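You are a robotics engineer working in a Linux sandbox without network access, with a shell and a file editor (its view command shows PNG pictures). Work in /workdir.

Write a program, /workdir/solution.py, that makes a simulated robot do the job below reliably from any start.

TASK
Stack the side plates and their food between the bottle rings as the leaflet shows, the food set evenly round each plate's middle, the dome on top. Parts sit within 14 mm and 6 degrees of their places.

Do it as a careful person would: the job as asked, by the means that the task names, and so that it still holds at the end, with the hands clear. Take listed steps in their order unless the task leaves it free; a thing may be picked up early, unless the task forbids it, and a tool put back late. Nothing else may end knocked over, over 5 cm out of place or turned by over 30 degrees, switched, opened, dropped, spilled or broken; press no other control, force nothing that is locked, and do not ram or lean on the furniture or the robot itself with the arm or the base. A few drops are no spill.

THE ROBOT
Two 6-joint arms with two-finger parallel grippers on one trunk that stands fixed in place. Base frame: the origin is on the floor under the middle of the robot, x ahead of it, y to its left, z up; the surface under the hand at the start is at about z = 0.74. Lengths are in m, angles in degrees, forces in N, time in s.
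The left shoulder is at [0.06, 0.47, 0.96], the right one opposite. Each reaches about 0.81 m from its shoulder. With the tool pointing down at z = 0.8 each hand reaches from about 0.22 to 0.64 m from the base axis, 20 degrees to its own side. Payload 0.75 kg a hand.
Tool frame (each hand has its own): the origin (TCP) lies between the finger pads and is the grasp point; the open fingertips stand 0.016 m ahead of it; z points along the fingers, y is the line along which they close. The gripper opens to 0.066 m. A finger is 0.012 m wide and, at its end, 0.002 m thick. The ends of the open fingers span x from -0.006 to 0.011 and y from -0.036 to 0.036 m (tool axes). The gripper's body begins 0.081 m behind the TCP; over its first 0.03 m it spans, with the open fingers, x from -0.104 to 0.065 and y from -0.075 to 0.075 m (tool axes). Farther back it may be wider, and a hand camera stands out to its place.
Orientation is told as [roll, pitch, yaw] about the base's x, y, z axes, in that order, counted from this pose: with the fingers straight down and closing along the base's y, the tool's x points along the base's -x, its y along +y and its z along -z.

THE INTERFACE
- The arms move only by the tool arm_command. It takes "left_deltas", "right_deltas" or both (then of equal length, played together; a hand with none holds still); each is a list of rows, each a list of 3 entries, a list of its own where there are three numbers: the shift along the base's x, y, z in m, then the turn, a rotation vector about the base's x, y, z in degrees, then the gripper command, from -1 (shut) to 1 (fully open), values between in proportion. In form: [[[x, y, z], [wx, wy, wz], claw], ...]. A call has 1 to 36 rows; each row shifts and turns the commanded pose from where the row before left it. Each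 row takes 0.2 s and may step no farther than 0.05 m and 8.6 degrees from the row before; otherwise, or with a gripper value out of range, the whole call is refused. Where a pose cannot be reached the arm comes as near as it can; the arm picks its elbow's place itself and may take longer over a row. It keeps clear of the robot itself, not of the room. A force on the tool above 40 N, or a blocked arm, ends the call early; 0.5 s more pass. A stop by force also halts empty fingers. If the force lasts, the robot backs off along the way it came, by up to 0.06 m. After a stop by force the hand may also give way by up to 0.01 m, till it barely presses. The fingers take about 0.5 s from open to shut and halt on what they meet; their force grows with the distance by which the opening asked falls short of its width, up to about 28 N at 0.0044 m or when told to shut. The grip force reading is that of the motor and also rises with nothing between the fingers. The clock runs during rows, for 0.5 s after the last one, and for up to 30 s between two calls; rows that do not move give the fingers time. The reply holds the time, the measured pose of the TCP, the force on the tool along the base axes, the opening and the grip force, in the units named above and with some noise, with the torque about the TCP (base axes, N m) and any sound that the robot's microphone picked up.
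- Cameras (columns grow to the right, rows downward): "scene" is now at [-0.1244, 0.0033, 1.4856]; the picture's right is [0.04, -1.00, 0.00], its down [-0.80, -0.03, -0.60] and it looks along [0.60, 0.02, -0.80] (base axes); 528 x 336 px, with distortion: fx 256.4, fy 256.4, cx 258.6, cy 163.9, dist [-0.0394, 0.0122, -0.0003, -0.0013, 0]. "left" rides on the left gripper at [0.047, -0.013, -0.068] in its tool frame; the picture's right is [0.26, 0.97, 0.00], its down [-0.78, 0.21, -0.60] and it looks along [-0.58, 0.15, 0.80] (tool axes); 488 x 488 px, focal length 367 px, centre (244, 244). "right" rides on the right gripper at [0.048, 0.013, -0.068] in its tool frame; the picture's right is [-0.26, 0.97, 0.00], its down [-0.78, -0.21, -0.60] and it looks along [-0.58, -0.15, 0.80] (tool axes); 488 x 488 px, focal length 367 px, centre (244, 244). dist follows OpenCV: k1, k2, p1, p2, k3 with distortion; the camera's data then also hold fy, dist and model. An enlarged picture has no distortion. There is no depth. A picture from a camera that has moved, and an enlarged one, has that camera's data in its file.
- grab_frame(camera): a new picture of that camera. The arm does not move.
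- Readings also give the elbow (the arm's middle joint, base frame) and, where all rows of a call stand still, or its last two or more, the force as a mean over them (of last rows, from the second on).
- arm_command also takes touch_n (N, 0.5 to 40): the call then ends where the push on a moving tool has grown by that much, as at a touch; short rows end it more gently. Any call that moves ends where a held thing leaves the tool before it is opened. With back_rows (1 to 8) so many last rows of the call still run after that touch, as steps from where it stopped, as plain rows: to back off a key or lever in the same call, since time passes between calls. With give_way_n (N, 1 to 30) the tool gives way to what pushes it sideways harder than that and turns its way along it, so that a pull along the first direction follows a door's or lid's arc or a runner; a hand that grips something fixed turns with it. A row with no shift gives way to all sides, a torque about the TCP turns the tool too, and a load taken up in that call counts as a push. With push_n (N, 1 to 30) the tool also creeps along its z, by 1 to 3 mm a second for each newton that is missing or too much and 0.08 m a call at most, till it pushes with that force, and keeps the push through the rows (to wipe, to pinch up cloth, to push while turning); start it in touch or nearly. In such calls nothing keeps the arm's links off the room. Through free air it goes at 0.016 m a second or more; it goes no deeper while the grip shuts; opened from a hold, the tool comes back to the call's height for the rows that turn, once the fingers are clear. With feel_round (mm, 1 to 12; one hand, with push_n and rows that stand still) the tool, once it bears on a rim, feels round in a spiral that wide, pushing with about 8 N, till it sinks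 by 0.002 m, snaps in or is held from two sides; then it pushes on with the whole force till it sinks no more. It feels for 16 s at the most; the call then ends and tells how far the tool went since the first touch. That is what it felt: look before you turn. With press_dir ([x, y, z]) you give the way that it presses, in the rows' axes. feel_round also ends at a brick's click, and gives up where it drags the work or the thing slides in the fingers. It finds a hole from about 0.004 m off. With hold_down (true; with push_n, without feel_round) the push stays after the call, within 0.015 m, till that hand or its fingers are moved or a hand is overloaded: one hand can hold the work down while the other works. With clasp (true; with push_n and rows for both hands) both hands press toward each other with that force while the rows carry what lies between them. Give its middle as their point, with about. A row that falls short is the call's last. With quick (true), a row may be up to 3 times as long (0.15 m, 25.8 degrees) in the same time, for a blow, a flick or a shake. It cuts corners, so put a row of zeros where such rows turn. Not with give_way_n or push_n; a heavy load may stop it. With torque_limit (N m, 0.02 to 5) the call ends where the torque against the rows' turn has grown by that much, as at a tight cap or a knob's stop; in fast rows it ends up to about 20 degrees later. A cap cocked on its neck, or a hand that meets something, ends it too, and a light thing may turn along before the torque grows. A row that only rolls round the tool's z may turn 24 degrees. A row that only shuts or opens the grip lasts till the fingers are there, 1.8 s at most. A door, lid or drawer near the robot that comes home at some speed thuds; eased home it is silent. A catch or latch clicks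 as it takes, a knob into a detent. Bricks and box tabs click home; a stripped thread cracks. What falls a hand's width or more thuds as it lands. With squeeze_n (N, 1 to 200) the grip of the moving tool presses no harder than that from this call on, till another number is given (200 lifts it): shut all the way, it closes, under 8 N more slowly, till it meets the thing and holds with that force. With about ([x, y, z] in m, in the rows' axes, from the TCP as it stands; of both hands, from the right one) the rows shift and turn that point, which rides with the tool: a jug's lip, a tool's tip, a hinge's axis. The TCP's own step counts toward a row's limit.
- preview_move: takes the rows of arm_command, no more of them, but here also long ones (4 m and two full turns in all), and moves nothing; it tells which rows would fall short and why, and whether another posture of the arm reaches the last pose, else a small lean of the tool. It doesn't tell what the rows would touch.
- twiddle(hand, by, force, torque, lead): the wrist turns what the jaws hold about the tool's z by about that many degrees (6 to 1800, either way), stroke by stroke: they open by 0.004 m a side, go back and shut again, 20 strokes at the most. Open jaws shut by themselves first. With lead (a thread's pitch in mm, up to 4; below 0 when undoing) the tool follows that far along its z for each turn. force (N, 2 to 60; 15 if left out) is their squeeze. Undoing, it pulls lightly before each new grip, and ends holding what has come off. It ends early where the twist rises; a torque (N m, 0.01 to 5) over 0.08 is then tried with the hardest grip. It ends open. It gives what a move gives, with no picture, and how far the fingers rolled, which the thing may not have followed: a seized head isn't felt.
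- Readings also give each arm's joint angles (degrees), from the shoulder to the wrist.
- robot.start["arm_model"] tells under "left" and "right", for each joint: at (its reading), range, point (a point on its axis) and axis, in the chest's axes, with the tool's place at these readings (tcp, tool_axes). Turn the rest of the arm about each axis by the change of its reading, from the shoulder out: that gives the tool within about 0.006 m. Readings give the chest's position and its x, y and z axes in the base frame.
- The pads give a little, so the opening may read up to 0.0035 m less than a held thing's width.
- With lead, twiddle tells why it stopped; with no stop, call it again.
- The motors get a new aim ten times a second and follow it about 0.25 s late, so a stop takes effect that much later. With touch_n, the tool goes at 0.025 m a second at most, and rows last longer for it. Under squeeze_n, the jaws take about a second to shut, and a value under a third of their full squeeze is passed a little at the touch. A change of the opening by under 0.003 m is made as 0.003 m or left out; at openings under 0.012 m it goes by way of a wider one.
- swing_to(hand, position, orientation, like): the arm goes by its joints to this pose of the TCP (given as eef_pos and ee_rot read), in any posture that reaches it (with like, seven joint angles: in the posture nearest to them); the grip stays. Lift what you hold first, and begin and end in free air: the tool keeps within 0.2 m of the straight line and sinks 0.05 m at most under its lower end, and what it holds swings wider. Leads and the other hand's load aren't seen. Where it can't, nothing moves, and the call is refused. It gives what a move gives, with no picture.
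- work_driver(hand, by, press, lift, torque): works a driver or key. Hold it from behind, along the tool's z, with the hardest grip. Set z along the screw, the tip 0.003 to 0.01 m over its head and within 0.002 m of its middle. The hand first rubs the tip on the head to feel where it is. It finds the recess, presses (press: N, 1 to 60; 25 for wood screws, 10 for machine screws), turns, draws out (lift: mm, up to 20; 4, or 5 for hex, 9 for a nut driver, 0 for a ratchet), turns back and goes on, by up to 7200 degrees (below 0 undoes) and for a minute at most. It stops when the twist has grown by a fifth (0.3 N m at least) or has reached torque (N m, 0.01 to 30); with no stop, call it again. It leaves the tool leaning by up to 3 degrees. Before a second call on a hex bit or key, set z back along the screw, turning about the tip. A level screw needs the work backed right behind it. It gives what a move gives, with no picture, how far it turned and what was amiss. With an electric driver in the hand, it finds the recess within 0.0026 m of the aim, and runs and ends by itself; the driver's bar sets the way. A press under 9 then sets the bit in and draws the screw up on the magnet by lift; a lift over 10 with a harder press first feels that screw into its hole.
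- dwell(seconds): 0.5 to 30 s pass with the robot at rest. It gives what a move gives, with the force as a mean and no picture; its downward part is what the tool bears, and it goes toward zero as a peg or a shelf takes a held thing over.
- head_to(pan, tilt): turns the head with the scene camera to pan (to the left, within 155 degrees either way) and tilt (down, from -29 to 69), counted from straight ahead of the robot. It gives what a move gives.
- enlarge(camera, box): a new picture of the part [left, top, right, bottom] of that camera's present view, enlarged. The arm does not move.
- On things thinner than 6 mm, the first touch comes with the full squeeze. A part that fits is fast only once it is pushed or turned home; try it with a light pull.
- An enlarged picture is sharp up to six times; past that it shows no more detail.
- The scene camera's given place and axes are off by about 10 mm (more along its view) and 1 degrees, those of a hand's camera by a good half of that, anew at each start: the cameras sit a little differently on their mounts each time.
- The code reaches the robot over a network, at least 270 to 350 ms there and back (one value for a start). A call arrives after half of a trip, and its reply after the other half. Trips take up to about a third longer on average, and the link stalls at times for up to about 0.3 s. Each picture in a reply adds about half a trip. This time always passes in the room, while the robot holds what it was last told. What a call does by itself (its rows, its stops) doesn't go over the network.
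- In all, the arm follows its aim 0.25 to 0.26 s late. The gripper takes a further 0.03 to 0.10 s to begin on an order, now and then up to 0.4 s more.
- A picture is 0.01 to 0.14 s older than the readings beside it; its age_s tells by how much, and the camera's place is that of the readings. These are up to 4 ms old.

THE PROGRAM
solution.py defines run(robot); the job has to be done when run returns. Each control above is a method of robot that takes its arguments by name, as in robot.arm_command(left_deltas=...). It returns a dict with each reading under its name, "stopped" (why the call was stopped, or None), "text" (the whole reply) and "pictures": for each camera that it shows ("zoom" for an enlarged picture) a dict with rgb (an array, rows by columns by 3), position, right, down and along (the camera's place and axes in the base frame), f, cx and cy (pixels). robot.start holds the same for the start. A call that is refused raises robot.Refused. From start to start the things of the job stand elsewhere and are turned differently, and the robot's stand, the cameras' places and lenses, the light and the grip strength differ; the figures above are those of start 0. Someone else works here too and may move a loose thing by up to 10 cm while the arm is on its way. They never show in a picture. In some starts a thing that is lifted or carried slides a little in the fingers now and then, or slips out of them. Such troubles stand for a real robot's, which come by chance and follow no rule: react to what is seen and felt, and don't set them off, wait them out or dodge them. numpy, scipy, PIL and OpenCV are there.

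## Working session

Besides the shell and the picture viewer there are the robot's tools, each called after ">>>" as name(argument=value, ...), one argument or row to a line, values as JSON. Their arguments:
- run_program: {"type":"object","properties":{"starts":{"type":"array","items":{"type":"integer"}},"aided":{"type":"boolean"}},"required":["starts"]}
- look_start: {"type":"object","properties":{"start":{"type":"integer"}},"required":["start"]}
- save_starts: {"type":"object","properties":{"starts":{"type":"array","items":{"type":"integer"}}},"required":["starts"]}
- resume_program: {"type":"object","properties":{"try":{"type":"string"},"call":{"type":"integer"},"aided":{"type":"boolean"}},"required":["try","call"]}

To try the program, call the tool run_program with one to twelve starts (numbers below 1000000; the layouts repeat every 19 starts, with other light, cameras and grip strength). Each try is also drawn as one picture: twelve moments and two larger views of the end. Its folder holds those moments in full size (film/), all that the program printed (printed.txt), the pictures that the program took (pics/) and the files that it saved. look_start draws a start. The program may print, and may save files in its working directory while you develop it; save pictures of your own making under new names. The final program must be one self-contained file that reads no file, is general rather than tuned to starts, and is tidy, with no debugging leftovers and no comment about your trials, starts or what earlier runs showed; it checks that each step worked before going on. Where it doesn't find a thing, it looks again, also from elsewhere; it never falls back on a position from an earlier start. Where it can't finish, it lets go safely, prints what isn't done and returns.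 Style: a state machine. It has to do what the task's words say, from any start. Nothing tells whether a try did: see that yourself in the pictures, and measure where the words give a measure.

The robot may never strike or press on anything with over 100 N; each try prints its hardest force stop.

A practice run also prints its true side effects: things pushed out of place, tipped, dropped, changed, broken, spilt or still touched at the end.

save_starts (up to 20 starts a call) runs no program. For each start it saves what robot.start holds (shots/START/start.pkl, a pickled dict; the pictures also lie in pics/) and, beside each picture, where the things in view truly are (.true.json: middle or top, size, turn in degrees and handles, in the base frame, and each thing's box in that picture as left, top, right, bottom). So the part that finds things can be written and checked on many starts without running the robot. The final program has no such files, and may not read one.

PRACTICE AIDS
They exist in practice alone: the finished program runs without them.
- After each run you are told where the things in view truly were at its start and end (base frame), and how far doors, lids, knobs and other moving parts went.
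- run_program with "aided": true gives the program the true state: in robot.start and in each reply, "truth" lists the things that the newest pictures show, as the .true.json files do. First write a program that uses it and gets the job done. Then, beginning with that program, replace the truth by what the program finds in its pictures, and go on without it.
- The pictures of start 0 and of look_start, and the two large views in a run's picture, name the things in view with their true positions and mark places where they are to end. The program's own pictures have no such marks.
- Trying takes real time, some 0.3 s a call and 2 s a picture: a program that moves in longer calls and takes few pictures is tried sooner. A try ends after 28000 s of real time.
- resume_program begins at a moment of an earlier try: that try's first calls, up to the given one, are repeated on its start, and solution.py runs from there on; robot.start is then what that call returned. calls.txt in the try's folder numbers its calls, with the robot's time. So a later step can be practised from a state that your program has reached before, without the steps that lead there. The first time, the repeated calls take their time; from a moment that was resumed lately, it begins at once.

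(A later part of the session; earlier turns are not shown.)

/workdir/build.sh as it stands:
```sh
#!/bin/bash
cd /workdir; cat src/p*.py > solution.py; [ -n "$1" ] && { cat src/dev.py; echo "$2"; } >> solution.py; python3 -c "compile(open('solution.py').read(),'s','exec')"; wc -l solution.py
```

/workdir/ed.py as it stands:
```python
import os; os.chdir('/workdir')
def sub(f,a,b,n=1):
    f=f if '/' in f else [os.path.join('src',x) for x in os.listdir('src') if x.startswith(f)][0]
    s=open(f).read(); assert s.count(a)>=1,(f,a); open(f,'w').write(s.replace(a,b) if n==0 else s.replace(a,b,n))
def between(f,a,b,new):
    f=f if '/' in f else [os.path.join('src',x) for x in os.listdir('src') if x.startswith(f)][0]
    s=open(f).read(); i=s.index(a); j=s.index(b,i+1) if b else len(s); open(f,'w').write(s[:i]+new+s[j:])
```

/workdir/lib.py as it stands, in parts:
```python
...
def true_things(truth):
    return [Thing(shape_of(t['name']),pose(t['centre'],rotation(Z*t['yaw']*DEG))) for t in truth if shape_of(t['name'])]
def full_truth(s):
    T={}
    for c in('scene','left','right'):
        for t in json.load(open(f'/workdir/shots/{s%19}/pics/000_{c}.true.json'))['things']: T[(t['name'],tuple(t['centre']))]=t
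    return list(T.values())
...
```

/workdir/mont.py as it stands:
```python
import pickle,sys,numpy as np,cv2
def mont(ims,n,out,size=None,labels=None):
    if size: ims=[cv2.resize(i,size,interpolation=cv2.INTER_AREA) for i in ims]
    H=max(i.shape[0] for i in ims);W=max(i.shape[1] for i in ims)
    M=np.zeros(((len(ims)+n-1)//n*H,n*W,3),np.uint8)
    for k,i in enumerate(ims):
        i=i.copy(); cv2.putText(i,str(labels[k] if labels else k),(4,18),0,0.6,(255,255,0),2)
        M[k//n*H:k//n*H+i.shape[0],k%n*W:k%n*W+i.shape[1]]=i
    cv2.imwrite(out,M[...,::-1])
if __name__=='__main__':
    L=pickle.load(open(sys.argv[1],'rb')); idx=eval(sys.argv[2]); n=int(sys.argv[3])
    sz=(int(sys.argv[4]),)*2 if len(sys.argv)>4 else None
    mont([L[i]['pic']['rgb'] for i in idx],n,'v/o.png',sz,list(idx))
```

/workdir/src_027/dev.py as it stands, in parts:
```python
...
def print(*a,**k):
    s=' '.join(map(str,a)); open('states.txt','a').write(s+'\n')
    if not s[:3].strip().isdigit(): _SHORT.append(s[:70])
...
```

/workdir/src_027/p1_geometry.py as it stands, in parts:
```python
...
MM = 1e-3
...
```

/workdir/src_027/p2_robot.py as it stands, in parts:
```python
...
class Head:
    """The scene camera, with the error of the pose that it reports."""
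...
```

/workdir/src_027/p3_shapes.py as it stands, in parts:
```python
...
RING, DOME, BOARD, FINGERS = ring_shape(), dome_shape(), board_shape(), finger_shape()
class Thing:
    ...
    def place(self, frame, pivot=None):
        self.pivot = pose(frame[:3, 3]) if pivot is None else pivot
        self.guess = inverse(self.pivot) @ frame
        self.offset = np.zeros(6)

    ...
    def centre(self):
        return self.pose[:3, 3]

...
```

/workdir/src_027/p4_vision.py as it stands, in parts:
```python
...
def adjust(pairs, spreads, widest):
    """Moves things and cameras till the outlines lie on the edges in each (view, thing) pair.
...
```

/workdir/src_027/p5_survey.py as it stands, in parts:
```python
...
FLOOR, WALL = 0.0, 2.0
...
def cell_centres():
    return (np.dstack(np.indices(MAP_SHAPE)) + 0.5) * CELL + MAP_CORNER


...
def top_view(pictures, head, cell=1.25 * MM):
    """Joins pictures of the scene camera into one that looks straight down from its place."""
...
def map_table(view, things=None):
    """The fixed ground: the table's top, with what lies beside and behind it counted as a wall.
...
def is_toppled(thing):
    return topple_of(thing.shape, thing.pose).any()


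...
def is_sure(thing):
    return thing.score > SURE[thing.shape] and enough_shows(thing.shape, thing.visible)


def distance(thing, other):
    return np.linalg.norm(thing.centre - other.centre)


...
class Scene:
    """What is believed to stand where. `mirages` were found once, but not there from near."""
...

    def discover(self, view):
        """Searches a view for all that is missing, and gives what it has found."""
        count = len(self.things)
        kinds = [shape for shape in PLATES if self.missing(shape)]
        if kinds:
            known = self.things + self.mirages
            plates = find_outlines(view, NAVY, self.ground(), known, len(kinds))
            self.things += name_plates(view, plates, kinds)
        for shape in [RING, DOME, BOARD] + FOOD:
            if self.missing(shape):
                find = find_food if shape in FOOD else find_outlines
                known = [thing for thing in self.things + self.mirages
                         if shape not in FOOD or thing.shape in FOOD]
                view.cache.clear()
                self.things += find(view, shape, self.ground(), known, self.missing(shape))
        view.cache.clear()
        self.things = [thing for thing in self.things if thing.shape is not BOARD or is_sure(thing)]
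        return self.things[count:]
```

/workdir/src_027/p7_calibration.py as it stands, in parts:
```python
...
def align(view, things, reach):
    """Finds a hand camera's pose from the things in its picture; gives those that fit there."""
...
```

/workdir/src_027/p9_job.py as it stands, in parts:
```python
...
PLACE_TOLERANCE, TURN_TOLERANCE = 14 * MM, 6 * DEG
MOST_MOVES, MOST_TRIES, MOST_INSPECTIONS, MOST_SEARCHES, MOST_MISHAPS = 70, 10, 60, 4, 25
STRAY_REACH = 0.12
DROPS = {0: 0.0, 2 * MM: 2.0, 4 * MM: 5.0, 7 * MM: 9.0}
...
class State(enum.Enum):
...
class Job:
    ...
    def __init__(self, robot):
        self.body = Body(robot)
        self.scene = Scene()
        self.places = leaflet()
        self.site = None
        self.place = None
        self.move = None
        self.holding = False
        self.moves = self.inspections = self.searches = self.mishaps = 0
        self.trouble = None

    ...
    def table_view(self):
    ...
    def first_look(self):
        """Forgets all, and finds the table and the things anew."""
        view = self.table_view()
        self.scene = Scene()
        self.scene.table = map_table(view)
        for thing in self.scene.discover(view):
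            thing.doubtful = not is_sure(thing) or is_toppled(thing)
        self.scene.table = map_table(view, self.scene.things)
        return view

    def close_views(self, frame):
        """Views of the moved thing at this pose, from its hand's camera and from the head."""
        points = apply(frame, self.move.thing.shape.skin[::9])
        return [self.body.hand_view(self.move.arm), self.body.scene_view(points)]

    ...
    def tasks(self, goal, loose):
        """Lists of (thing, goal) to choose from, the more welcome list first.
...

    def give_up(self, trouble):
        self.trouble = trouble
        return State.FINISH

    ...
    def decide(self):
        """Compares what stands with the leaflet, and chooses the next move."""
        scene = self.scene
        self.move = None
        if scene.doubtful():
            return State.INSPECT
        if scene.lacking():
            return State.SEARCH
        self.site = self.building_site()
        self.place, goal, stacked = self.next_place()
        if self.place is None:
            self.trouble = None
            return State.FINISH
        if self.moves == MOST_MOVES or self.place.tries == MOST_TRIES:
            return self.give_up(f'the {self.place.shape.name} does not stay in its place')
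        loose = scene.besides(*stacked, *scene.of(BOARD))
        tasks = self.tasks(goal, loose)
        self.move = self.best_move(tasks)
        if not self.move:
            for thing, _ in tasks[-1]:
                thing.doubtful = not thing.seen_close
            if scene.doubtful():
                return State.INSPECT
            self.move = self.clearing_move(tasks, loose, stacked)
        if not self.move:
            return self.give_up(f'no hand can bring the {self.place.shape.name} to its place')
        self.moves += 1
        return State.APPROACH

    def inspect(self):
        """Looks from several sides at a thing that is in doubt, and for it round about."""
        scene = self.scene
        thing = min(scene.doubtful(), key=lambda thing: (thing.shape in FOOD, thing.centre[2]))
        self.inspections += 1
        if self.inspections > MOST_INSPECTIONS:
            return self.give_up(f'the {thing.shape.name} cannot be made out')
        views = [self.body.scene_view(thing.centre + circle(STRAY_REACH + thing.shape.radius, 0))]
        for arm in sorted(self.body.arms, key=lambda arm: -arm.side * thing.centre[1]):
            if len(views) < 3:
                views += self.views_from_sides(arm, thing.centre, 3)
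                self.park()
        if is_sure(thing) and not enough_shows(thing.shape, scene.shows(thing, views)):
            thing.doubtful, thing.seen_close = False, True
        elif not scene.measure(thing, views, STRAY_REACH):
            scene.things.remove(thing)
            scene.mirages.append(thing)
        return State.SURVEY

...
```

View /workdir/v/o.png

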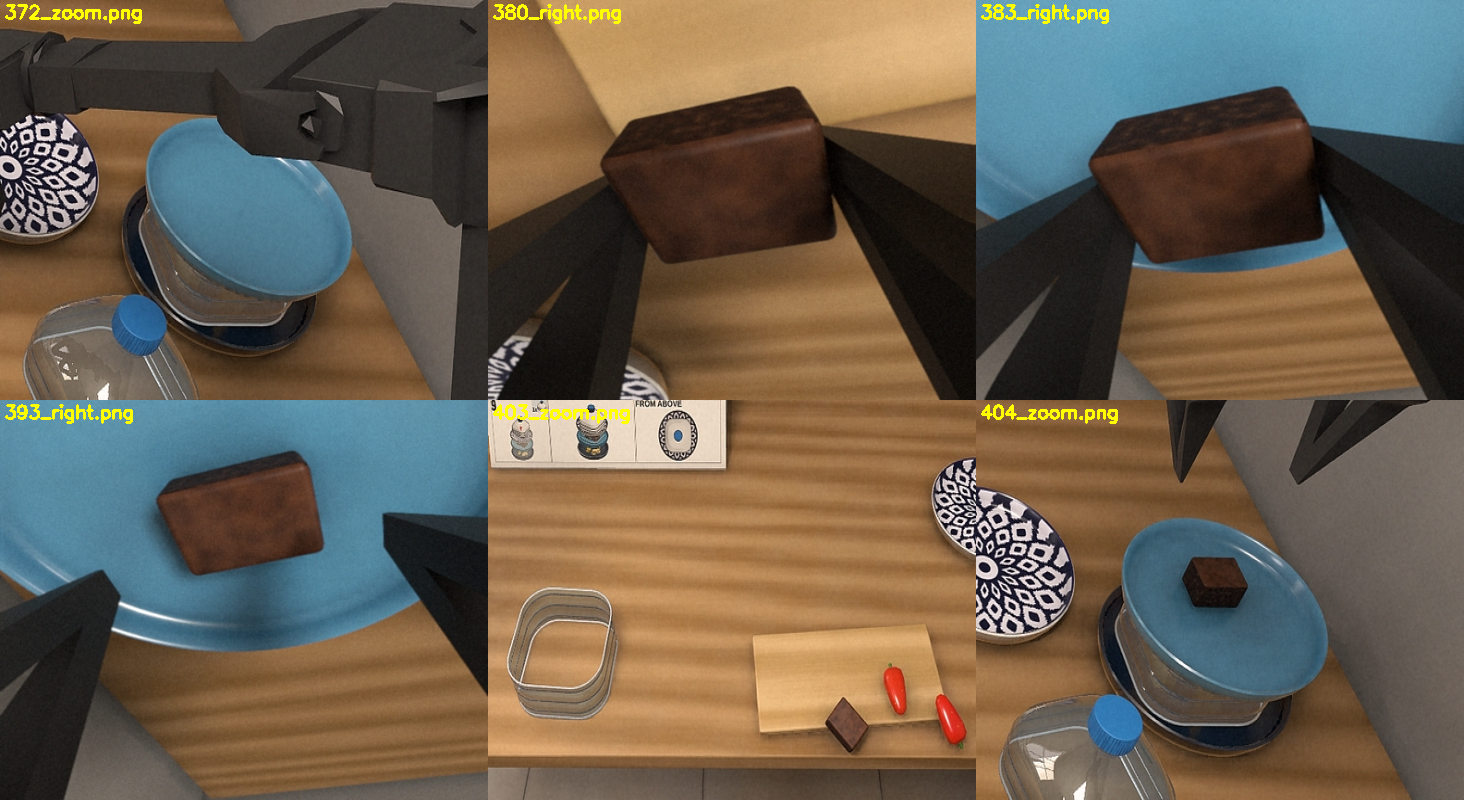

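```bash
cd /workdir; cat src/p8_planner.py
```

```text
# ---------------------------------------------------------------- planning grasps

PAD = np.array([2.6, 0, 7.7]) * MM
LEANS = (0, 12, -12, 23, -23, 33, -33)
PICK_SPARES = {16 * MM: 0.0, 10 * MM: 1.0, 6 * MM: 3.0}
RELEASE_SPARES = {12 * MM: 0.0, 8 * MM: 0.3, 5 * MM: 1.0}
HOVER = 0.05
RELAY_COST = 2.5
PLATE_WALL = 3.8 * MM
DROOP = 2.7 * DEG / MM
SEATED = np.r_[0.4 * MM, 0.3 * MM, 0.3 * MM, 0.2 * DEG, 0.5 * DEG, 0.4 * DEG]
PINCHED = np.r_[1 * MM, 0.3 * MM, 1.5 * MM, 1.5 * DEG, 1.5 * DEG, 0.6 * DEG]
SLIDING = np.r_[2 * MM, 0.3 * MM, 2 * MM, 0.2 * DEG, 4 * DEG, 0.6 * DEG]


def holds_for(grips, leans=LEANS):
    """The tool's pose, the width and the cost for each of these grips at each lean.

    A grip is (fingertips' middle in mm, yaw of the closing line from y, roll, width in mm, cost).
    """
    holds = []
    for (tips, yaw, roll, width, cost), lean in itertools.product(grips, np.array(leans) * DEG):
        upright = pose(np.array(tips) * MM, rotation(yaw * DEG * Z) @ DOWN) @ turn(roll * DEG * X)
        pad = backed(upright, 8 * MM * np.cos(lean) + 6 * MM * abs(np.sin(lean))) @ turn(lean * Y)
        holds += [(pad @ turn(flip * Z) @ pose(-PAD), width * MM, cost + (lean / (30 * DEG)) ** 2)
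                  for flip in (0, np.pi)]
    return holds


@dataclass
class Handling:
    """How a kind of thing is held, and by what `turns` and `rolls` its pose may differ."""
    holds: list
    squeeze: float
    pace: float
    turns: int
    rolls: tuple = (0,)

    def __post_init__(self):
        self.tools, self.widths, self.costs = map(np.array, zip(*self.holds))
        alike = list(itertools.product(np.arange(self.turns) * 2 * np.pi / self.turns,
                                       np.array(self.rolls) * DEG))
        self.alike = np.array([turn(yaw * Z) @ turn(roll * X) for yaw, roll in alike])
        self.alike_costs = np.array([(np.sin(roll) / 0.5) ** 2 for _, roll in alike])


HANDLING = {
    **dict.fromkeys(PLATES, Handling(
        holds_for([((0, 87.2, -4.2), 0, 25, 3.8, 0), ((0, 88.5, -1.5), 0, 25, 3.8, 3)], (0,))
        + holds_for([((0, 87.2, -4.2), 0, 25, 3.8, 9)], (20, -20, 35, -35)),
        200, STEADY, 36)),
    RING: Handling(holds_for([((0, 64.3, 6), 0, 0, 2, 0)], LEANS + (46, -46)),
                   200, BRISK, 4, rolls=(0, 180)),
    DOME: Handling(holds_for([((0, 0, 37), yaw, 0, 41, 0) for yaw in range(0, 90, 15)],
                             LEANS + (50, -50, 82, -82)), 14, STEADY, 4),
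    APPLE: Handling(holds_for([((0, -0.5, -10), 0, 6, 28, 0), ((0, 0, -6), 0, 10, 27, 2.5),
                               ((0, -5, -11), 90, 0, 56, 4), ((0, 0.3, -2), 0, 0, 23, 7)]),
                    6, BRISK, 1),
    BROWNIE: Handling(holds_for([((0, 0, z), yaw, 0, width, cost)
                                 for yaw, width in ((90, 45), (0, 34))
                                 for z, cost in ((-6, 0), (0, 1))]), 3.5, BRISK, 2),
    PEPPER: Handling(holds_for([((6, 0, z), 0, 0, 27, cost)
                                for z, cost in ((-6.5, 0), (-2.5, 1.5), (0.5, 4))]),
                     6, BRISK, 1, rolls=(0, 15, -15, 30, -30)),
}


def tipping_axis(thing):
    """The level axis about which a piece has toppled, or along which it lies."""
    topple = topple_of(thing.shape, thing.pose)
    return unit(thing.pose[:3, :3] @ (topple if topple.any() else X) * [1, 1, 0])


def pinches(thing):
    """Level holds on a piece as it lies, wherever its sides stand opposite each other."""
    skin = (thing.skin(2) - thing.centre) / MM
    floor = skin[:, 2].min() + 2
    axis, grips = tipping_axis(thing), []
    for yaw in np.arctan2(axis[1], axis[0]) / DEG + np.arange(0, 180, 15):
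        local = skin[skin[:, 2] > floor] @ rotation(yaw * DEG * Z)
        width = np.ptp(local[:, 1])
        near = local[local[:, 1] < local[:, 1].min() + 1.2, None]
        far = local[local[:, 1] > local[:, 1].max() - 1.2]
        skew = np.linalg.norm((near - far)[..., ::2], axis=-1)
        middle = rotation(yaw * DEG * Z) @ ((near + far) / 2)[skew < skew.min() + 2].mean(0)
        if width < 59 and skew.min() < 0.3 * width:
            for depth in (11, 6):
                tips = np.r_[middle[:2], max(middle[2] - depth, floor)]
                shallow = 0.3 * (11 - middle[2] + tips[2])
                grips.append((tips, yaw, 0, width, 5 + (6 * skew.min() / width) ** 2 + shallow))
    level = inverse(thing.pose) @ pose(thing.centre)
    return [(level @ hold, width, cost)
            for hold, width, cost in holds_for(grips, (0, 20, -20, 36, -36, 48, -48))]


def is_askew(thing):
    return thing.shape in FOOD and tilt(thing.pose) > 10 * DEG


def handling_of(thing):
    handling = HANDLING[thing.shape]
    return replace(handling, holds=handling.holds + pinches(thing)) if is_askew(thing) else handling


@dataclass
class Transfer:
    """One thing's way from where it lies to a goal, in one hand."""
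    cost: float
    arm: Arm
    thing: Thing
    start: np.ndarray
    hold: np.ndarray
    width: float
    opening: float
    goal: np.ndarray
    droop: float = 0.0
    rescues: int = 0

    def is_held(self):
        return 0.6 * self.width - 0.3 * MM < self.arm.opening < self.width + 7 * MM

    def allow_for_droop(self):
        """A plate that sags in the grip pries the fingers open."""
        droop = DROOP * max(self.arm.opening - PLATE_WALL, 0)
        spin = (self.droop - droop) * np.sign(inverse(self.hold)[1, 3]) * X
        self.hold, self.droop = self.hold @ pose(PAD) @ turn(spin) @ pose(-PAD), droop

    def load(self):
        """Points of the held thing in the tool's frame."""
        return apply(inverse(self.hold), self.thing.shape.skin[::3])


def fit_in_hand(shape, tool, hold, squash, views):
    """The pose of a held thing: near that of its hold, unless it has plainly slid in the fingers.

    `squash` is the share of its width that the thing keeps in the grip.
    """
    pad, gripped = tool @ pose(PAD), pose(-PAD) @ inverse(hold)
    squeezed = inverse(gripped) @ np.diag([1, squash, 1, 1]) @ gripped
    if shape in PLATES:
        return fitted(shape, pad @ gripped, views, PINCHED, 7 * MM, pad).pose
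    best = fitted(shape, pad @ gripped @ squeezed, views, SEATED, 4 * MM, pad)
    bar = max(best.score + 0.15, 0.65)
    for along, down, swing in itertools.product((0, -0.008, 0.008), (0, 0.008), (0, -15, 15)):
        if bar < 0.9:
            start = pad @ pose(along * X + down * Z) @ turn(swing * DEG * Y) @ gripped @ squeezed
            fit = fitted(shape, start, views, SLIDING, 5 * MM, pad)
            if fit.score > bar and fit.visible > 0.3:
                best, bar = fit, fit.score
    return best.pose @ inverse(squeezed)


def strain(arm, tools):
    """How awkward each tool pose, and the way off it, is for the arm; infinite out of reach."""
    cost = (np.arccos(np.clip(-tools[:, 2, 2], -1, 1)) / (30 * DEG)) ** 2
    for poses in (tools, raised(tools, 0.04), backed(tools, HOVER)):
        joints = arm.joints_for(poses)
        room = np.minimum(joints - JOINT_LOW, JOINT_HIGH - joints)
        cost += np.where(room > 0, np.exp(-np.abs(room) / (8 * DEG)), np.inf).sum(1)
    for failed in arm.failed_grasps:
        cost += 2 * (np.abs((tools - failed) * [0.1, 0.1, 0.1, 1]).max((1, 2)) < 0.012)
    return cost


def crowding(tools, openings, ground):
    """How closely the hand is hemmed in at each pose and opening; infinite where it collides."""
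    hand = apply(tools, np.vstack([HAND_SKIN, HAND_SKIN[::3] - HOVER * Z]))
    outward = tools[:, None, :3, 1] * openings[:, None, None] / 2
    fingers = np.hstack([apply(tools, FINGER_SKIN * [1, side, 1]) + side * outward
                         for side in (1, -1)])
    cost, near = np.zeros(len(tools)), np.arange(len(tools))
    for margin, price in ((8 * MM, 0.4), (4 * MM, 1.0), (2 * MM, 3.0), (0, np.inf)):
        near = near[(ground.gap(fingers[near], margin) < 0)
                    | (ground.gap(hand[near], 12 * MM + 3 * margin) < 5 * MM)]
        cost[near] += price
    return cost


def rate_holds(arm, handling, frame, ground, spares, so_far):
    """For each hold on a thing at this pose: its least cost, the thing's pose and the opening.

    The cost includes what the hold has cost `so_far`.
    """
    frames, count = frame @ handling.alike, len(handling.holds)
    tools = (frames[:, None] @ handling.tools).reshape(-1, 4, 4)
    cost = strain(arm, tools) + np.add.outer(handling.alike_costs, so_far).ravel()
    cost += 0.1 * np.nan_to_num(np.abs(arm.joints_for(tools) - arm.joints).max(1))
    openings = np.add.outer(list(spares), np.tile(handling.widths, len(frames)))
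    openings = np.minimum(openings, FULL_OPENING)
    cost = np.add.outer(list(spares.values()), cost)
    for row, opening in zip(cost, openings):
        reached = np.isfinite(row)
        row[reached] += crowding(tools[reached], opening[reached], ground)
    cost, openings = cost.reshape(-1, count), openings.reshape(-1, count)
    best, each = cost.argmin(0), np.arange(count)
    return cost[best, each], frames[best % len(frames)], openings[best, each]


class Pickup:
    """The ways in which one arm can take a thing from where it lies."""

    def __init__(self, arm, thing, ground):
        self.arm, self.thing, self.ground = arm, thing, ground
        self.handling = handling_of(thing)
        self.costs, self.starts, self.openings = rate_holds(
            arm, self.handling, thing.pose, ground, PICK_SPARES, self.handling.costs)

    def rate(self, frame, spares, so_far):
        return rate_holds(self.arm, self.handling, frame, self.ground, spares, so_far)[0]

    def spots(self, keep_clear, axes, *others):
        shoulders = [pickup.arm.shoulder for pickup in (self, *others)]
        return free_spots(self.thing.shape, self.ground, keep_clear, shoulders, axes)

    def transfer(self, goal):
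        """The best of them for taking it straight to the goal."""
        costs = self.rate(goal, RELEASE_SPARES, self.costs)
        best = costs.argmin()
        return Transfer(costs[best], self.arm, self.thing, self.starts[best],
                        self.handling.tools[best], self.handling.widths[best],
                        self.openings[best], goal)


def room_on_table(ground):
    """For each cell of the map, how far the bare table reaches round it."""
    bare = (np.abs(ground.grown[0] - TABLE_Z) < MM).astype(np.uint8)
    near_edge = cv2.dilate((ground.grown[0] == FLOOR).astype(np.uint8), np.ones((35, 35), np.uint8))
    return cv2.distanceTransform(bare & (1 - near_edge), cv2.DIST_L2, 5) * CELL


def free_spots(shape, ground, keep_clear, shoulders, axes=np.eye(3)):
    """Poses on the bare table, well away from the points to keep clear, near these shoulders."""
    places = cell_centres()[::4, ::4]
    room = room_on_table(ground)[::4, ::4] - shape.radius
    for point in keep_clear:
        room = np.minimum(room, np.linalg.norm(places - point[:2], axis=-1) - 0.13 - shape.radius)
    reaches = np.array([np.linalg.norm(places - shoulder[:2], axis=-1) for shoulder in shoulders])
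    cost = 0.7 * np.maximum(0.035 - room, 0) + np.abs(reaches - 0.45).max(0)
    cost[room < 8 * MM] = np.inf
    spots = []
    while len(spots) < 6 and np.isfinite(cost.min()):
        spots.append(places[np.unravel_index(cost.argmin(), cost.shape)])
        cost[np.linalg.norm(places - spots[-1], axis=-1) < 0.04] = np.inf
    yaws = np.arange(8 if shape.symmetry else 1) * np.pi / 4
    return [laid(shape, spot, rotation(yaw * Z) @ axes, TABLE_Z) for spot in spots for yaw in yaws]


def cheapest(plans):
    return min((plan for plan in plans if plan and np.isfinite(plan.cost)),
               key=lambda plan: plan.cost, default=None)


def plan_aside(pickups, keep_clear, axes):
    """The best transfer to a free spot on the table, with these axes at any yaw."""
    return cheapest(pickup.transfer(spot) for pickup in pickups if np.isfinite(pickup.costs.min())
                    for spot in pickup.spots(keep_clear, axes))


def plan_toward(goals, keep_clear, axes):
    """The best first transfer toward a goal: straight, or by way of a free spot on the table.

    `goals` lists the poses that will do for each pickup; `axes` are those at the free spot.
    """
    plans = [pickup.transfer(goal) for pickup in goals for goal in goals[pickup]]
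    for second in filter(goals.get, goals):
        ends = np.min([second.rate(goal, RELEASE_SPARES, second.handling.costs + RELAY_COST)
                       for goal in goals[second]], 0)
        for first in goals:
            if first.costs.min() + ends.min() < min(plan.cost for plan in plans):
                for spot in first.spots(keep_clear, axes, second):
                    plans.append(first.transfer(spot))
                    plans[-1].cost = second.rate(spot, PICK_SPARES, plans[-1].cost + ends).min()
    return cheapest(plans)


def tipped_up(thing):
    """The axes of a toppled piece when tipped back so far that it drops on its next face."""
    axis, axes = tipping_axis(thing), thing.pose[:3, :3]
    topple = np.arctan2(np.cross(Z, axes[:, 2]) @ axis, axes[2, 2]) % (2 * np.pi)
    whole = np.linalg.norm(topple_of(thing.shape, thing.pose))
    rest = whole * (0.6 if whole > 170 * DEG else 0.3)
    return rotation((rest - topple) * axis) @ axes


def plan_move(arms, thing, goal, ground, keep_clear):
    """The best first transfer of a thing toward its goal; without one it is only set aside."""
    pickups = [Pickup(arm, thing, ground) for arm in arms]
    level, as_it_lies = np.eye(3), thing.pose[:3, :3]
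    if is_toppled(thing):
        goals = {pickup: pickup.spots(keep_clear, tipped_up(thing)) for pickup in pickups}
        plan = plan_toward(goals, keep_clear, as_it_lies)
    elif goal is None:
        plan = plan_aside(pickups, keep_clear, level)
    else:
        plan = plan_toward(dict.fromkeys(pickups, [goal]), keep_clear, level)
    if plan is None and is_askew(thing):
        return plan_aside(pickups, keep_clear, as_it_lies)
    return plan


def choose_site(arms, things, table):
    """Where to build: well within one arm's reach, with room all round, and near the food."""
    places = cell_centres()[::4, ::4]
    others = [thing for thing in things if thing.shape is not NAVY]
    food = np.array([thing.centre[:2] for thing in things if thing.shape in FOOD])
    room = room_on_table(table.bearing(others))[::4, ::4] - NAVY.radius
    wall = cv2.distanceTransform(np.uint8(table.grown[0] < WALL), cv2.DIST_L2, 5)[::4, ::4] * CELL
    to_food = np.linalg.norm(places[..., None, :] - food, axis=-1)
    reach = np.min([np.linalg.norm(places - arm.shoulder[:2], axis=-1) for arm in arms], 0)
    cost = (to_food.mean(-1) + (np.maximum(0.06 - room, 0) / 0.04) ** 2
            + (np.maximum(0.19 - wall, 0) / 0.05) ** 2
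            + (np.maximum(0.23 - to_food.min(-1), 0) / 0.05) ** 2
            + (np.maximum(np.abs(reach - 0.44) - 0.04, 0) / 0.05) ** 2)
    cost[(room < 8 * MM) | (reach > 0.56)] = np.inf
    if not np.isfinite(cost.min()):
        return next(thing.centre[:2] for thing in things if thing.shape is NAVY)
    return places[np.unravel_index(cost.argmin(), cost.shape)]
```

```bash
cd /workdir; python3 - <<'E'
import cv2,glob,os
from mont import mont
F=sorted(glob.glob('runs/027_start227/pics/*.png'),key=lambda f:int(os.path.basename(f).split('_')[0]))
S=[f for f in F if os.path.basename(f)[:3] in('400','401','402')]
mont([cv2.imread(f)[...,::-1] for f in S],3,'v/o.png',None,[os.path.basename(f) for f in S])
print([os.path.basename(f)[:-4] for f in F[:75]])
E
grep -n "def vantages" -A28 src/p*.py
```

```text
['000_scene', '000_left', '000_right', '008_zoom', '009_zoom', '010_zoom', '011_zoom', '014_left', '016_left', '019_left', '022_left', '025_left', '028_left', '031_left', '034_left', '037_left', '040_left', '043_left', '049_right', '052_right', '056_right', '060_right', '063_right', '065_right', '068_right', '070_right', '073_right', '075_right', '078_right', '082_zoom', '083_zoom', '084_zoom', '088_right', '089_zoom', '090_zoom', '091_zoom', '092_zoom', '093_zoom', '103_right', '104_zoom', '108_right', '109_zoom', '118_right', '119_zoom', '121_zoom', '122_zoom', '123_zoom', '124_zoom', '128_right', '129_zoom', '130_zoom', '131_zoom', '132_zoom', '133_zoom', '143_right', '144_zoom', '148_right', '149_zoom', '158_right', '160_zoom', '162_zoom', '163_zoom', '164_zoom', '165_zoom', '169_right', '170_zoom', '171_zoom', '172_zoom', '173_zoom', '174_zoom', '184_right', '185_zoom', '188_right', '189_zoom', '198_right']
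src/p7_calibration.py:27:def vantages(arm, point, ground, count):
src/p7_calibration.py-28-    """Tool poses that look at a point: from above first, then from sides as unlike as can be."""
src/p7_calibration.py-29-    tools = lookouts(arm, [point], ground, 600)
src/p7_calibration.py-30-    ways = (tools @ arm.mount)[:, :3, 2]
src/p7_calibration.py-31-    chosen = list(ways[:, 2].argsort()[:1])
src/p7_calibration.py-32-    while len(chosen) < min(count, len(tools)):
src/p7_calibration.py-33-        chosen.append((ways @ ways[chosen].T).max(1).argmin())
src/p7_calibration.py-34-    return tools[chosen]
src/p7_calibration.py-35-
src/p7_calibration.py-36-
src/p7_calibration.py-37-def telling_poses(arm, tools, count):
src/p7_calibration.py-38-    """Of these poses, those that together tell most about the arm, in an order of short moves."""
src/p7_calibration.py-39-    joints = arm.joints_for(tools)
src/p7_calibration.py-40-    gains = []
src/p7_calibration.py-41-    for angles in joints:
src/p7_calibration.py-42-        slope = arm.slope(angles, arm.mount)
src/p7_calibration.py-43-        camera = (arm.tool_at(angles) @ arm.mount)[:3, 3]
src/p7_calibration.py-44-        slope = np.linalg.solve(twist_about(camera), slope) / VIEW_SLACK[:, None]
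src/p7_calibration.py-45-        gains.append(slope.T @ slope)
src/p7_calibration.py-46-    known, chosen = np.diag(Arm.SPREAD ** -2.0), []
src/p7_calibration.py-47-    for _ in range(min(count, len(tools))):
src/p7_calibration.py-48-        worth = np.linalg.slogdet(known + np.array(gains))[1]
src/p7_calibration.py-49-        worth[chosen] = -np.inf
src/p7_calibration.py-50-        chosen.append(worth.argmax())
src/p7_calibration.py-51-        known = known + gains[chosen[-1]]
src/p7_calibration.py-52-    return tools[sorted(chosen, key=lambda index: joints[index, 5] - joints[index, 0])]
src/p7_calibration.py-53-
src/p7_calibration.py-54-
src/p7_calibration.py-55-def align(view, things, reach):
```

View /workdir/v/o.png

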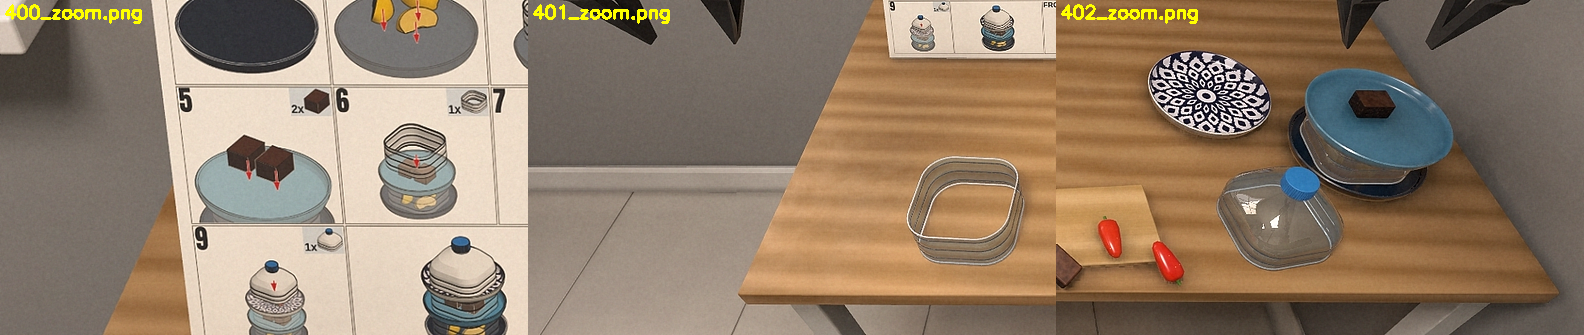

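```bash
cd /workdir; python3 - <<'E'
from ed import *
sub('p5','''    def discover(self, view):
        """Searches a view for all that is missing, and gives what it has found."""
''','''    def dismiss(self, thing):
        self.things.remove(thing)
        self.mirages.append(thing)

    def discover(self, view, food=FOOD):
        """Searches a view for the missing ware and food, and gives what it has found."""
''')
sub('p5',"for shape in [RING, DOME, BOARD] + FOOD:","for shape in [RING, DOME, BOARD] + food:")
sub('p9','''        """Forgets all, and finds the table and the things anew."""
        view = self.table_view()
        self.scene = Scene()
        self.scene.table = map_table(view)
        for thing in self.scene.discover(view):
            thing.doubtful = not is_sure(thing) or is_toppled(thing)
        self.scene.table = map_table(view, self.scene.things)
        return view
''','''        """Forgets all, and finds the table and the things anew.

        The food comes last, when the leaflet is mapped as a wall: it has pictures of food.
        """
        view = self.table_view()
        scene = self.scene = Scene()
        scene.table = map_table(view)
        scene.table = map_table(view, scene.discover(view, food=[]))
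        scene.discover(view)
        for thing in scene.things:
            thing.doubtful = not is_sure(thing) or is_toppled(thing)
        return view
''')
sub('p9','''            scene.things.remove(thing)
            scene.mirages.append(thing)
''','''            scene.dismiss(thing)
''')
sub('p9','''        if not self.move:
            return self.give_up(f'no hand can bring the {self.place.shape.name} to its place')
        self.moves += 1
''','''        if not self.move:
            return self.dead_end([thing for thing, _ in tasks[-1]])
        self.moves += 1
''')
sub('p9','''    def give_up(self, trouble):
''','''    def dead_end(self, blocked):
        """No hand can take these things. They may have been mistaken, so they are sought anew."""
        self.dead_ends += 1
        if self.dead_ends > MOST_DEAD_ENDS:
            return self.give_up(f'no hand can bring the {self.place.shape.name} to its place')
        for thing in blocked:
            self.scene.dismiss(thing)
        return State.SURVEY

    def give_up(self, trouble):
''')
sub('p9',"MOST_MOVES, MOST_TRIES, MOST_INSPECTIONS, MOST_SEARCHES, MOST_MISHAPS = 70, 10, 60, 4, 25\n",
"MOST_MOVES, MOST_TRIES, MOST_MISHAPS = 70, 10, 25\nMOST_INSPECTIONS, MOST_SEARCHES, MOST_DEAD_ENDS = 60, 4, 2\n")
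sub('p9',"self.moves = self.inspections = self.searches = self.mishaps = 0","self.moves = self.inspections = self.searches = self.dead_ends = self.mishaps = 0")
E
cat > t_fl2.py <<'E'
from lib import *
import multiprocessing as mp
def load(f):
    d=json.load(open(f[:-4]+'.json')); d['rgb']=cv2.imread(f)[...,::-1]; return d
def one(d):
    s=int(d.split('start')[1]); F=sorted(glob.glob(d+'/pics/*.png'),key=lambda f:int(os.path.basename(f).split('_')[0]))[3:]
    z=[i for i,f in enumerate(F) if 'zoom' in f]; pics=[load(F[i]) for i in [z[0]]+z[4:7]]
    T=true_things(full_truth(s)); head=Head(); out=[]
    view=top_view(pics,head); big=[t for t in T if t.shape in PLATES+[RING]]
    align(view,big,.04); view.cache.clear(); adjust([(view,t) for t in big],{view:np.r_[[.008]*3,[.02]*3]},3*MM); head.offset=view.offset
    for new in (0,1):
        view=top_view(pics,head); sc=Scene(); sc.table=map_table(view)
        if new: sc.table=map_table(view,sc.discover(view,food=[])); sc.discover(view)
        else: sc.discover(view); sc.table=map_table(view,sc.things)
        bad=[(t.shape.name,t.centre.round(2).tolist(),round(t.score,2)) for t in sc.things if t.shape is not BOARD and min([distance(t,u) for u in T if u.shape is t.shape]+[1])>.02]
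        h=sc.table.grown[0]; c=cell_centres(); reg=(c[...,0]>.25)&(c[...,0]<.72)&(np.abs(c[...,1])<.4)
        out.append('n=%d wall=%d near=%d %s'%(len(sc.things),((h==WALL)&(map_table(view).grown[0]!=WALL)).sum()*4/100,(h[reg]==WALL).sum()*4/100,bad))
    return s,out
with mp.Pool(2) as p:
    for s,o in p.imap(one,sorted(glob.glob('runs/02[367]_*'))): print(s,' || '.join(o),flush=True)
E
time python3 t_fl2.py
```

```text
200 n=14 wall=1071 near=0 [('dome', [0.38, -0.31, 0.79], np.float64(0.86))] || n=14 wall=1071 near=0 [('dome', [0.38, -0.31, 0.79], np.float64(0.86))]
201 n=14 wall=989 near=77 [] || n=14 wall=989 near=77 []
202 n=14 wall=1057 near=0 [] || n=14 wall=1057 near=0 []
203 n=14 wall=932 near=12 [] || n=14 wall=932 near=12 []
204 n=14 wall=982 near=35 [] || n=14 wall=982 near=35 []
205 n=14 wall=979 near=0 [] || n=14 wall=979 near=0 []
206 n=14 wall=1039 near=0 [] || n=14 wall=1039 near=0 []
207 n=14 wall=1008 near=0 [] || n=14 wall=1008 near=0 []
208 n=14 wall=1131 near=0 [] || n=14 wall=1131 near=0 []
209 n=14 wall=986 near=0 [] || n=14 wall=986 near=0 []
210 n=14 wall=1005 near=0 [] || n=14 wall=1005 near=0 []
211 n=14 wall=1032 near=0 [] || n=14 wall=1032 near=0 []
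212 n=14 wall=995 near=0 [] || n=14 wall=995 near=0 []
213 n=14 wall=974 near=0 [] || n=14 wall=974 near=0 []
214 n=14 wall=938 near=17 [] || n=14 wall=938 near=17 []
215 n=14 wall=1048 near=0 [] || n=14 wall=1048 near=0 []
216 n=14 wall=960 near=0 [] || n=14 wall=960 near=0 []
217 n=14 wall=992 near=0 [] || n=14 wall=992 near=0 []
218 n=14 wall=1116 near=0 [] || n=14 wall=1116 near=0 []
219 n=14 wall=1039 near=0 [] || n=14 wall=1039 near=0 []
220 n=14 wall=967 near=75 [] || n=14 wall=967 near=75 []
221 n=14 wall=1067 near=0 [] || n=14 wall=1067 near=0 []
222 n=14 wall=930 near=16 [] || n=14 wall=930 near=16 []
223 n=14 wall=989 near=35 [] || n=14 wall=989 near=35 []
224 n=14 wall=968 near=0 [] || n=14 wall=968 near=0 []
225 n=14 wall=940 near=0 [] || n=14 wall=940 near=0 []
226 n=14 wall=1022 near=0 [] || n=14 wall=1022 near=0 []
227 n=14 wall=1070 near=0 [('brownie', [0.95, 0.45, 0.75], np.float64(0.61))] || n=14 wall=1096 near=0 []
228 n=14 wall=989 near=0 [] || n=14 wall=989 near=0 []
229 n=14 wall=1025 near=0 [] || n=14 wall=1025 near=0 []
231 n=14 wall=1010 near=0 [] || n=14 wall=1010 near=0 []
232 n=14 wall=973 near=0 [] || n=14 wall=973 near=0 []
237 n=14 wall=1115 near=0 [] || n=14 wall=1115 near=0 []
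238 n=14 wall=1070 near=0 [] || n=14 wall=1070 near=0 []
real	2m57.055s
user	5m44.187s
sys	0m3.561s
```

```bash
cd /workdir; cp -r src src_029; ./build.sh dev '
def _old(self):
    view=self.table_view(); self.scene=Scene(); self.scene.table=map_table(view)
    for t in self.scene.discover(view): t.doubtful=not is_sure(t) or is_toppled(t)
    self.scene.table=map_table(view,self.scene.things); return view
Job.first_look=_old; UNTIL=8
'
cat > a3.txt <<'E'
027_start222 navy side plate middle [0.437, -0.472, 0.75], turned 25.0 degrees; pale blue side plate middle [0.438, -0.472, 0.816], turned 162.0 degrees; patterned side plate middle [0.435, -0.472, 0.882], turned 128.0 degrees; bottle ring middle [0.436, -0.469, 0.776], turned -89.0 degrees; bottle ring middle [0.437, -0.47, 0.842], turned 1.0 degrees; bottle dome middle [0.436, -0.473, 0.93], turned 90.0 degrees; apple piece middle [0.409, -0.488, 0.76], turned -59.0 degrees; apple piece middle [0.432, -0.442, 0.76], turned -179.0 degrees; brownie middle [0.414, -0.473, 0.825], turned 90.0 degrees; mini pepper middle [0.415, -0.474, 0.889], turned 91.0 degrees; mini pepper middle [0.457, -0.471, 0.889], turned -90.0 degrees
027_start223 navy side plate middle [0.529, 0.405, 0.75], turned -51.0 degrees; pale blue side plate middle [0.532, 0.403, 0.816], turned -55.0 degrees; patterned side plate middle [0.528, 0.406, 0.882], turned -51.0 degrees; bottle ring middle [0.53, 0.404, 0.842], turned -90.0 degrees; bottle ring middle [0.527, 0.407, 0.776], turned -1.0 degrees; bottle dome middle [0.529, 0.408, 0.93], turned 0.0 degrees; apple piece middle [0.501, 0.391, 0.76], turned -59.0 degrees; brownie middle [0.505, 0.404, 0.825], turned -90.0 degrees; mini pepper middle [0.506, 0.406, 0.889], turned 90.0 degrees; mini pepper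 middle [0.548, 0.409, 0.889], turned -90.0 degrees
027_start228 navy side plate middle [0.526, -0.615, 0.75], turned 170.0 degrees; pale blue side plate middle [0.526, -0.615, 0.816], turned 159.0 degrees; patterned side plate middle [0.527, -0.618, 0.882], turned -130.0 degrees; bottle ring middle [0.527, -0.615, 0.842], turned -89.0 degrees; bottle ring middle [0.527, -0.617, 0.776], turned 91.0 degrees; bottle dome middle [0.528, -0.62, 0.93], turned 90.0 degrees; apple piece middle [0.497, -0.631, 0.76], turned -60.0 degrees; apple piece middle [0.522, -0.584, 0.76], turned -179.0 degrees; brownie middle [0.505, -0.615, 0.825], turned 90.0 degrees; brownie middle [0.548, -0.614, 0.825], turned 90.0 degrees; mini pepper middle [0.55, -0.617, 0.889], turned -89.0 degrees; mini pepper middle [0.506, -0.619, 0.889], turned 91.0 degrees
027_start232 navy side plate middle [0.476, -0.453, 0.75], turned 138.0 degrees; pale blue side plate middle [0.477, -0.454, 0.816], turned -138.0 degrees; patterned side plate middle [0.472, -0.452, 0.882], turned 51.0 degrees; bottle ring middle [0.477, -0.452, 0.776], turned -180.0 degrees; bottle ring middle [0.478, -0.453, 0.842], turned -90.0 degrees; bottle dome middle [0.474, -0.452, 0.93], turned -90.0 degrees; apple piece middle [0.447, -0.469, 0.76], turned -61.0 degrees; apple piece middle [0.475, -0.421, 0.76], turned -178.0 degrees; brownie middle [0.454, -0.453, 0.825], turned 91.0 degrees; mini pepper middle [0.452, -0.454, 0.889], turned 90.0 degrees; mini pepper middle [0.494, -0.453, 0.889], turned -91.0 degrees
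027_start237 navy side plate middle [0.491, -0.456, 0.75], turned 140.0 degrees; pale blue side plate middle [0.49, -0.458, 0.816], turned -149.0 degrees; patterned side plate middle [0.494, -0.456, 0.882], turned -172.0 degrees; bottle ring middle [0.492, -0.457, 0.776], turned -90.0 degrees; bottle ring middle [0.491, -0.457, 0.842], turned -90.0 degrees; bottle dome middle [0.495, -0.457, 0.93], turned -90.0 degrees; apple piece middle [0.464, -0.473, 0.76], turned -61.0 degrees; apple piece middle [0.49, -0.426, 0.76], turned 179.0 degrees; brownie middle [0.467, -0.458, 0.825], turned -91.0 degrees; mini pepper middle [0.473, -0.457, 0.889], turned 90.0 degrees; mini pepper middle [0.516, -0.458, 0.889], turned -91.0 degrees
E
python3 vf.py a3.txt v/vf27.png
```

```text
2621 solution.py
```

>>> run_program(
  starts=[227],
  aided=true,
)

```text
start 227: the program ran to its end; ended at 842 s after 420 calls; force stops 0; side effects: none; picture: runs/028_start227/film.png
truly, at the start (base frame, m): navy side plate middle [0.585, -0.144, 0.75], turned -167.0 degrees; pale blue side plate middle [0.591, 0.151, 0.75], turned -94.0 degrees; patterned side plate middle [0.625, -0.42, 0.75], turned -3.0 degrees; bottle ring middle [0.389, 0.244, 0.77], turned -93.0 degrees; bottle ring middle [0.37, 0.086, 0.77], turned -89.0 degrees; bottle dome middle [0.381, -0.448, 0.792], turned -79.0 degrees; apple piece middle [0.398, -0.063, 0.764], turned -92.0 degrees; apple piece middle [0.342, -0.067, 0.764], turned -92.0 degrees; apple piece middle [0.405, -0.148, 0.764], turned -87.0 degrees; brownie middle [0.305, -0.144, 0.762], turned 48.0 degrees; brownie middle [0.432, -0.241, 0.763], turned -85.0 degrees; mini pepper middle [0.349, -0.217, 0.761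], turned 7.0 degrees; mini pepper middle [0.312, -0.284, 0.758], turned -151.0 degrees; snack board middle [0.374, -0.155, 0.745], turned -86.0 degrees
truly, at the end (base frame, m): navy side plate middle [0.507, -0.609, 0.75], turned 101.0 degrees; pale blue side plate middle [0.508, -0.611, 0.816], turned 149.0 degrees; patterned side plate middle [0.625, -0.42, 0.75], turned -3.0 degrees; bottle ring middle [0.389, 0.244, 0.77], turned -93.0 degrees; bottle ring middle [0.507, -0.608, 0.776], turned 180.0 degrees; bottle dome middle [0.381, -0.448, 0.792], turned -79.0 degrees; apple piece middle [0.481, -0.625, 0.76], turned -59.0 degrees; apple piece middle [0.507, -0.58, 0.76], turned -180.0 degrees; brownie middle [0.485, -0.609, 0.825], turned -90.0 degrees; brownie middle [0.533, -0.612, 0.825], turned -90.0 degrees; mini pepper middle [0.349, -0.216, 0.761], turned 7.0 degrees; mini pepper middle [0.312, -0.284, 0.758], turned -150.0 degrees
The stack is complete. | moves 10 mishaps 0 calls 421 sim 840.1 real 707
```

```bash
cd /workdir; sed -n '/decide.*brownie/,$p' runs/028_start227/states.txt | cut -c1-150; ./build.sh; python3 vf.py a3.txt v/vf27.png
```

```text
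 58 c324 decide   right brownie cost 0.3 w45/61 to [ 53.  -61.3  82.5] tilt 0>0 [0s]
 59 c324 approach brow(-1 -3 -0 y-0 t0/0) open 65.8 s0.86 [1s]
 60 c332 grip     brow(-1 -3 -0 y-0 t0/0) open 39.4 F[5. 4. 0.] [0s]
 61 c337 lift     brow(-1 -3 0 y-0 t0/0) open 39.1 F[-1.  1. -7.] [0s]
 62 c340 carry    brow(-1 -3 1 y-0 t0/1) open 39.1 F[-12.   4.  -0.] [0s]
 63 c343 set_down brow(-1 -3 3 y-0 t1/0) open 57.1 goal-err brow(-3 -1 0 y0 t0/0) F[-0.  0. -6.] [0s]
 64 c351 check    brow(-1 -3 0 y0 t0/0) open 66.0 s0.93 goal-err brow(-3 -1 0 y0 t0/0) [0s]
 65 c354 survey  navy(-1 -3 -0 y0 t0/0) n=14 brow(631 594 -2 y-34 t30/20) [1s]
 66 c359 decide   [0s]
 67 c359 inspect  brow(631 594 -2 y-34 t30/20) -> brow(619 591 5 y-40 t47/20) s0.68  [2s]
 68 c360 survey  navy(-1 -3 -0 y0 t0/0) n=14 brow(619 591 5 y-40 t47/20) [0s]
 69 c364 decide   [2s]
 70 c364 survey  navy(-1 -3 -0 y0 t0/0) n=14 ?brow(-4 -2 3 y3 t26/20) [1s]
 71 c368 decide   [0s]
 72 c368 inspect  brow(-4 -2 3 y3 t26/20) -> brow(-1 -2 -1 y1 t23/20) s0.82  [5s]
 73 c378 survey  navy(-1 -3 -0 y0 t0/0) n=14  [0s]
 74 c382 decide   right brownie cost 3.0 w45/61 to [ 48.4 -61.3  82.5] tilt 23>0 [1s]
 75 c382 approach brow(-1 -3 -1 y-1 t18/20) open 66.0 s0.83 [1s]
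 76 c393 grip     brow(-0 -3 -0 y-0 t18/19) open 41.0 F[ 0. -1.  1.] [0s]
 77 c400 lift     brow(-1 -3 -1 y0 t17/14) open 37.2 F[ 1. -1. -7.] [0s]
 78 c403 carry    brow(-1 -3 0 y0 t0/4) open 37.2 F[0. 0. 4.] [0s]
 79 c406 set_down brow(-1 -3 -2 y0 t0/0) open 57.1 goal-err brow(-1 -4 0 y-0 t0/0) F[ 8. -4. -3.] [0s]
 80 c411 check    brow(-0 -3 1 y-0 t0/0) open 66.0 s0.89 goal-err brow(-1 -4 0 y-0 t0/0) [0s]
 81 c414 survey  navy(-1 -3 -0 y0 t0/0) n=14  [1s]
 82 c420 decide   [1s]
The stack is complete.
 83 c420 finish   [0s]
moves 10 mishaps 0 calls 421 sim 840.1 real 707
2499 solution.py
027_start222 listed 11: worst 5.0 mm 1 deg | apple q0.89 H2mm/1 4mm/0 1mm/1 | brown q0.82 H3mm/4 2mm/2 |
027_start223 listed 10: worst 4.5 mm 1 deg | apple q0.73 H2mm/1 H3mm/2 1mm/2 | brown q0.69 H2mm/2 2mm/2 |
027_start228 listed 12: worst 5.4 mm 1 deg | apple q0.87 H4mm/1 2mm/1 3mm/0 | brown q0.74 0mm/2 3mm/3 |
027_start232 listed 11: worst 4.1 mm 2 deg | apple q0.88 H3mm/1 2mm/1 2mm/1 | brown q0.76 H3mm/2 3mm/2 |
027_start237 listed 11: worst 4.5 mm 1 deg | apple q0.88 H4mm/0 1mm/2 2mm/0 | brown q0.76 H3mm/2 3mm/3 |
```

```bash
cd /workdir; cmp <(cat src_029/p*.py) solution.py && echo plain; awk 'length>100' solution.py | wc -l
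```

```text
plain
0
```

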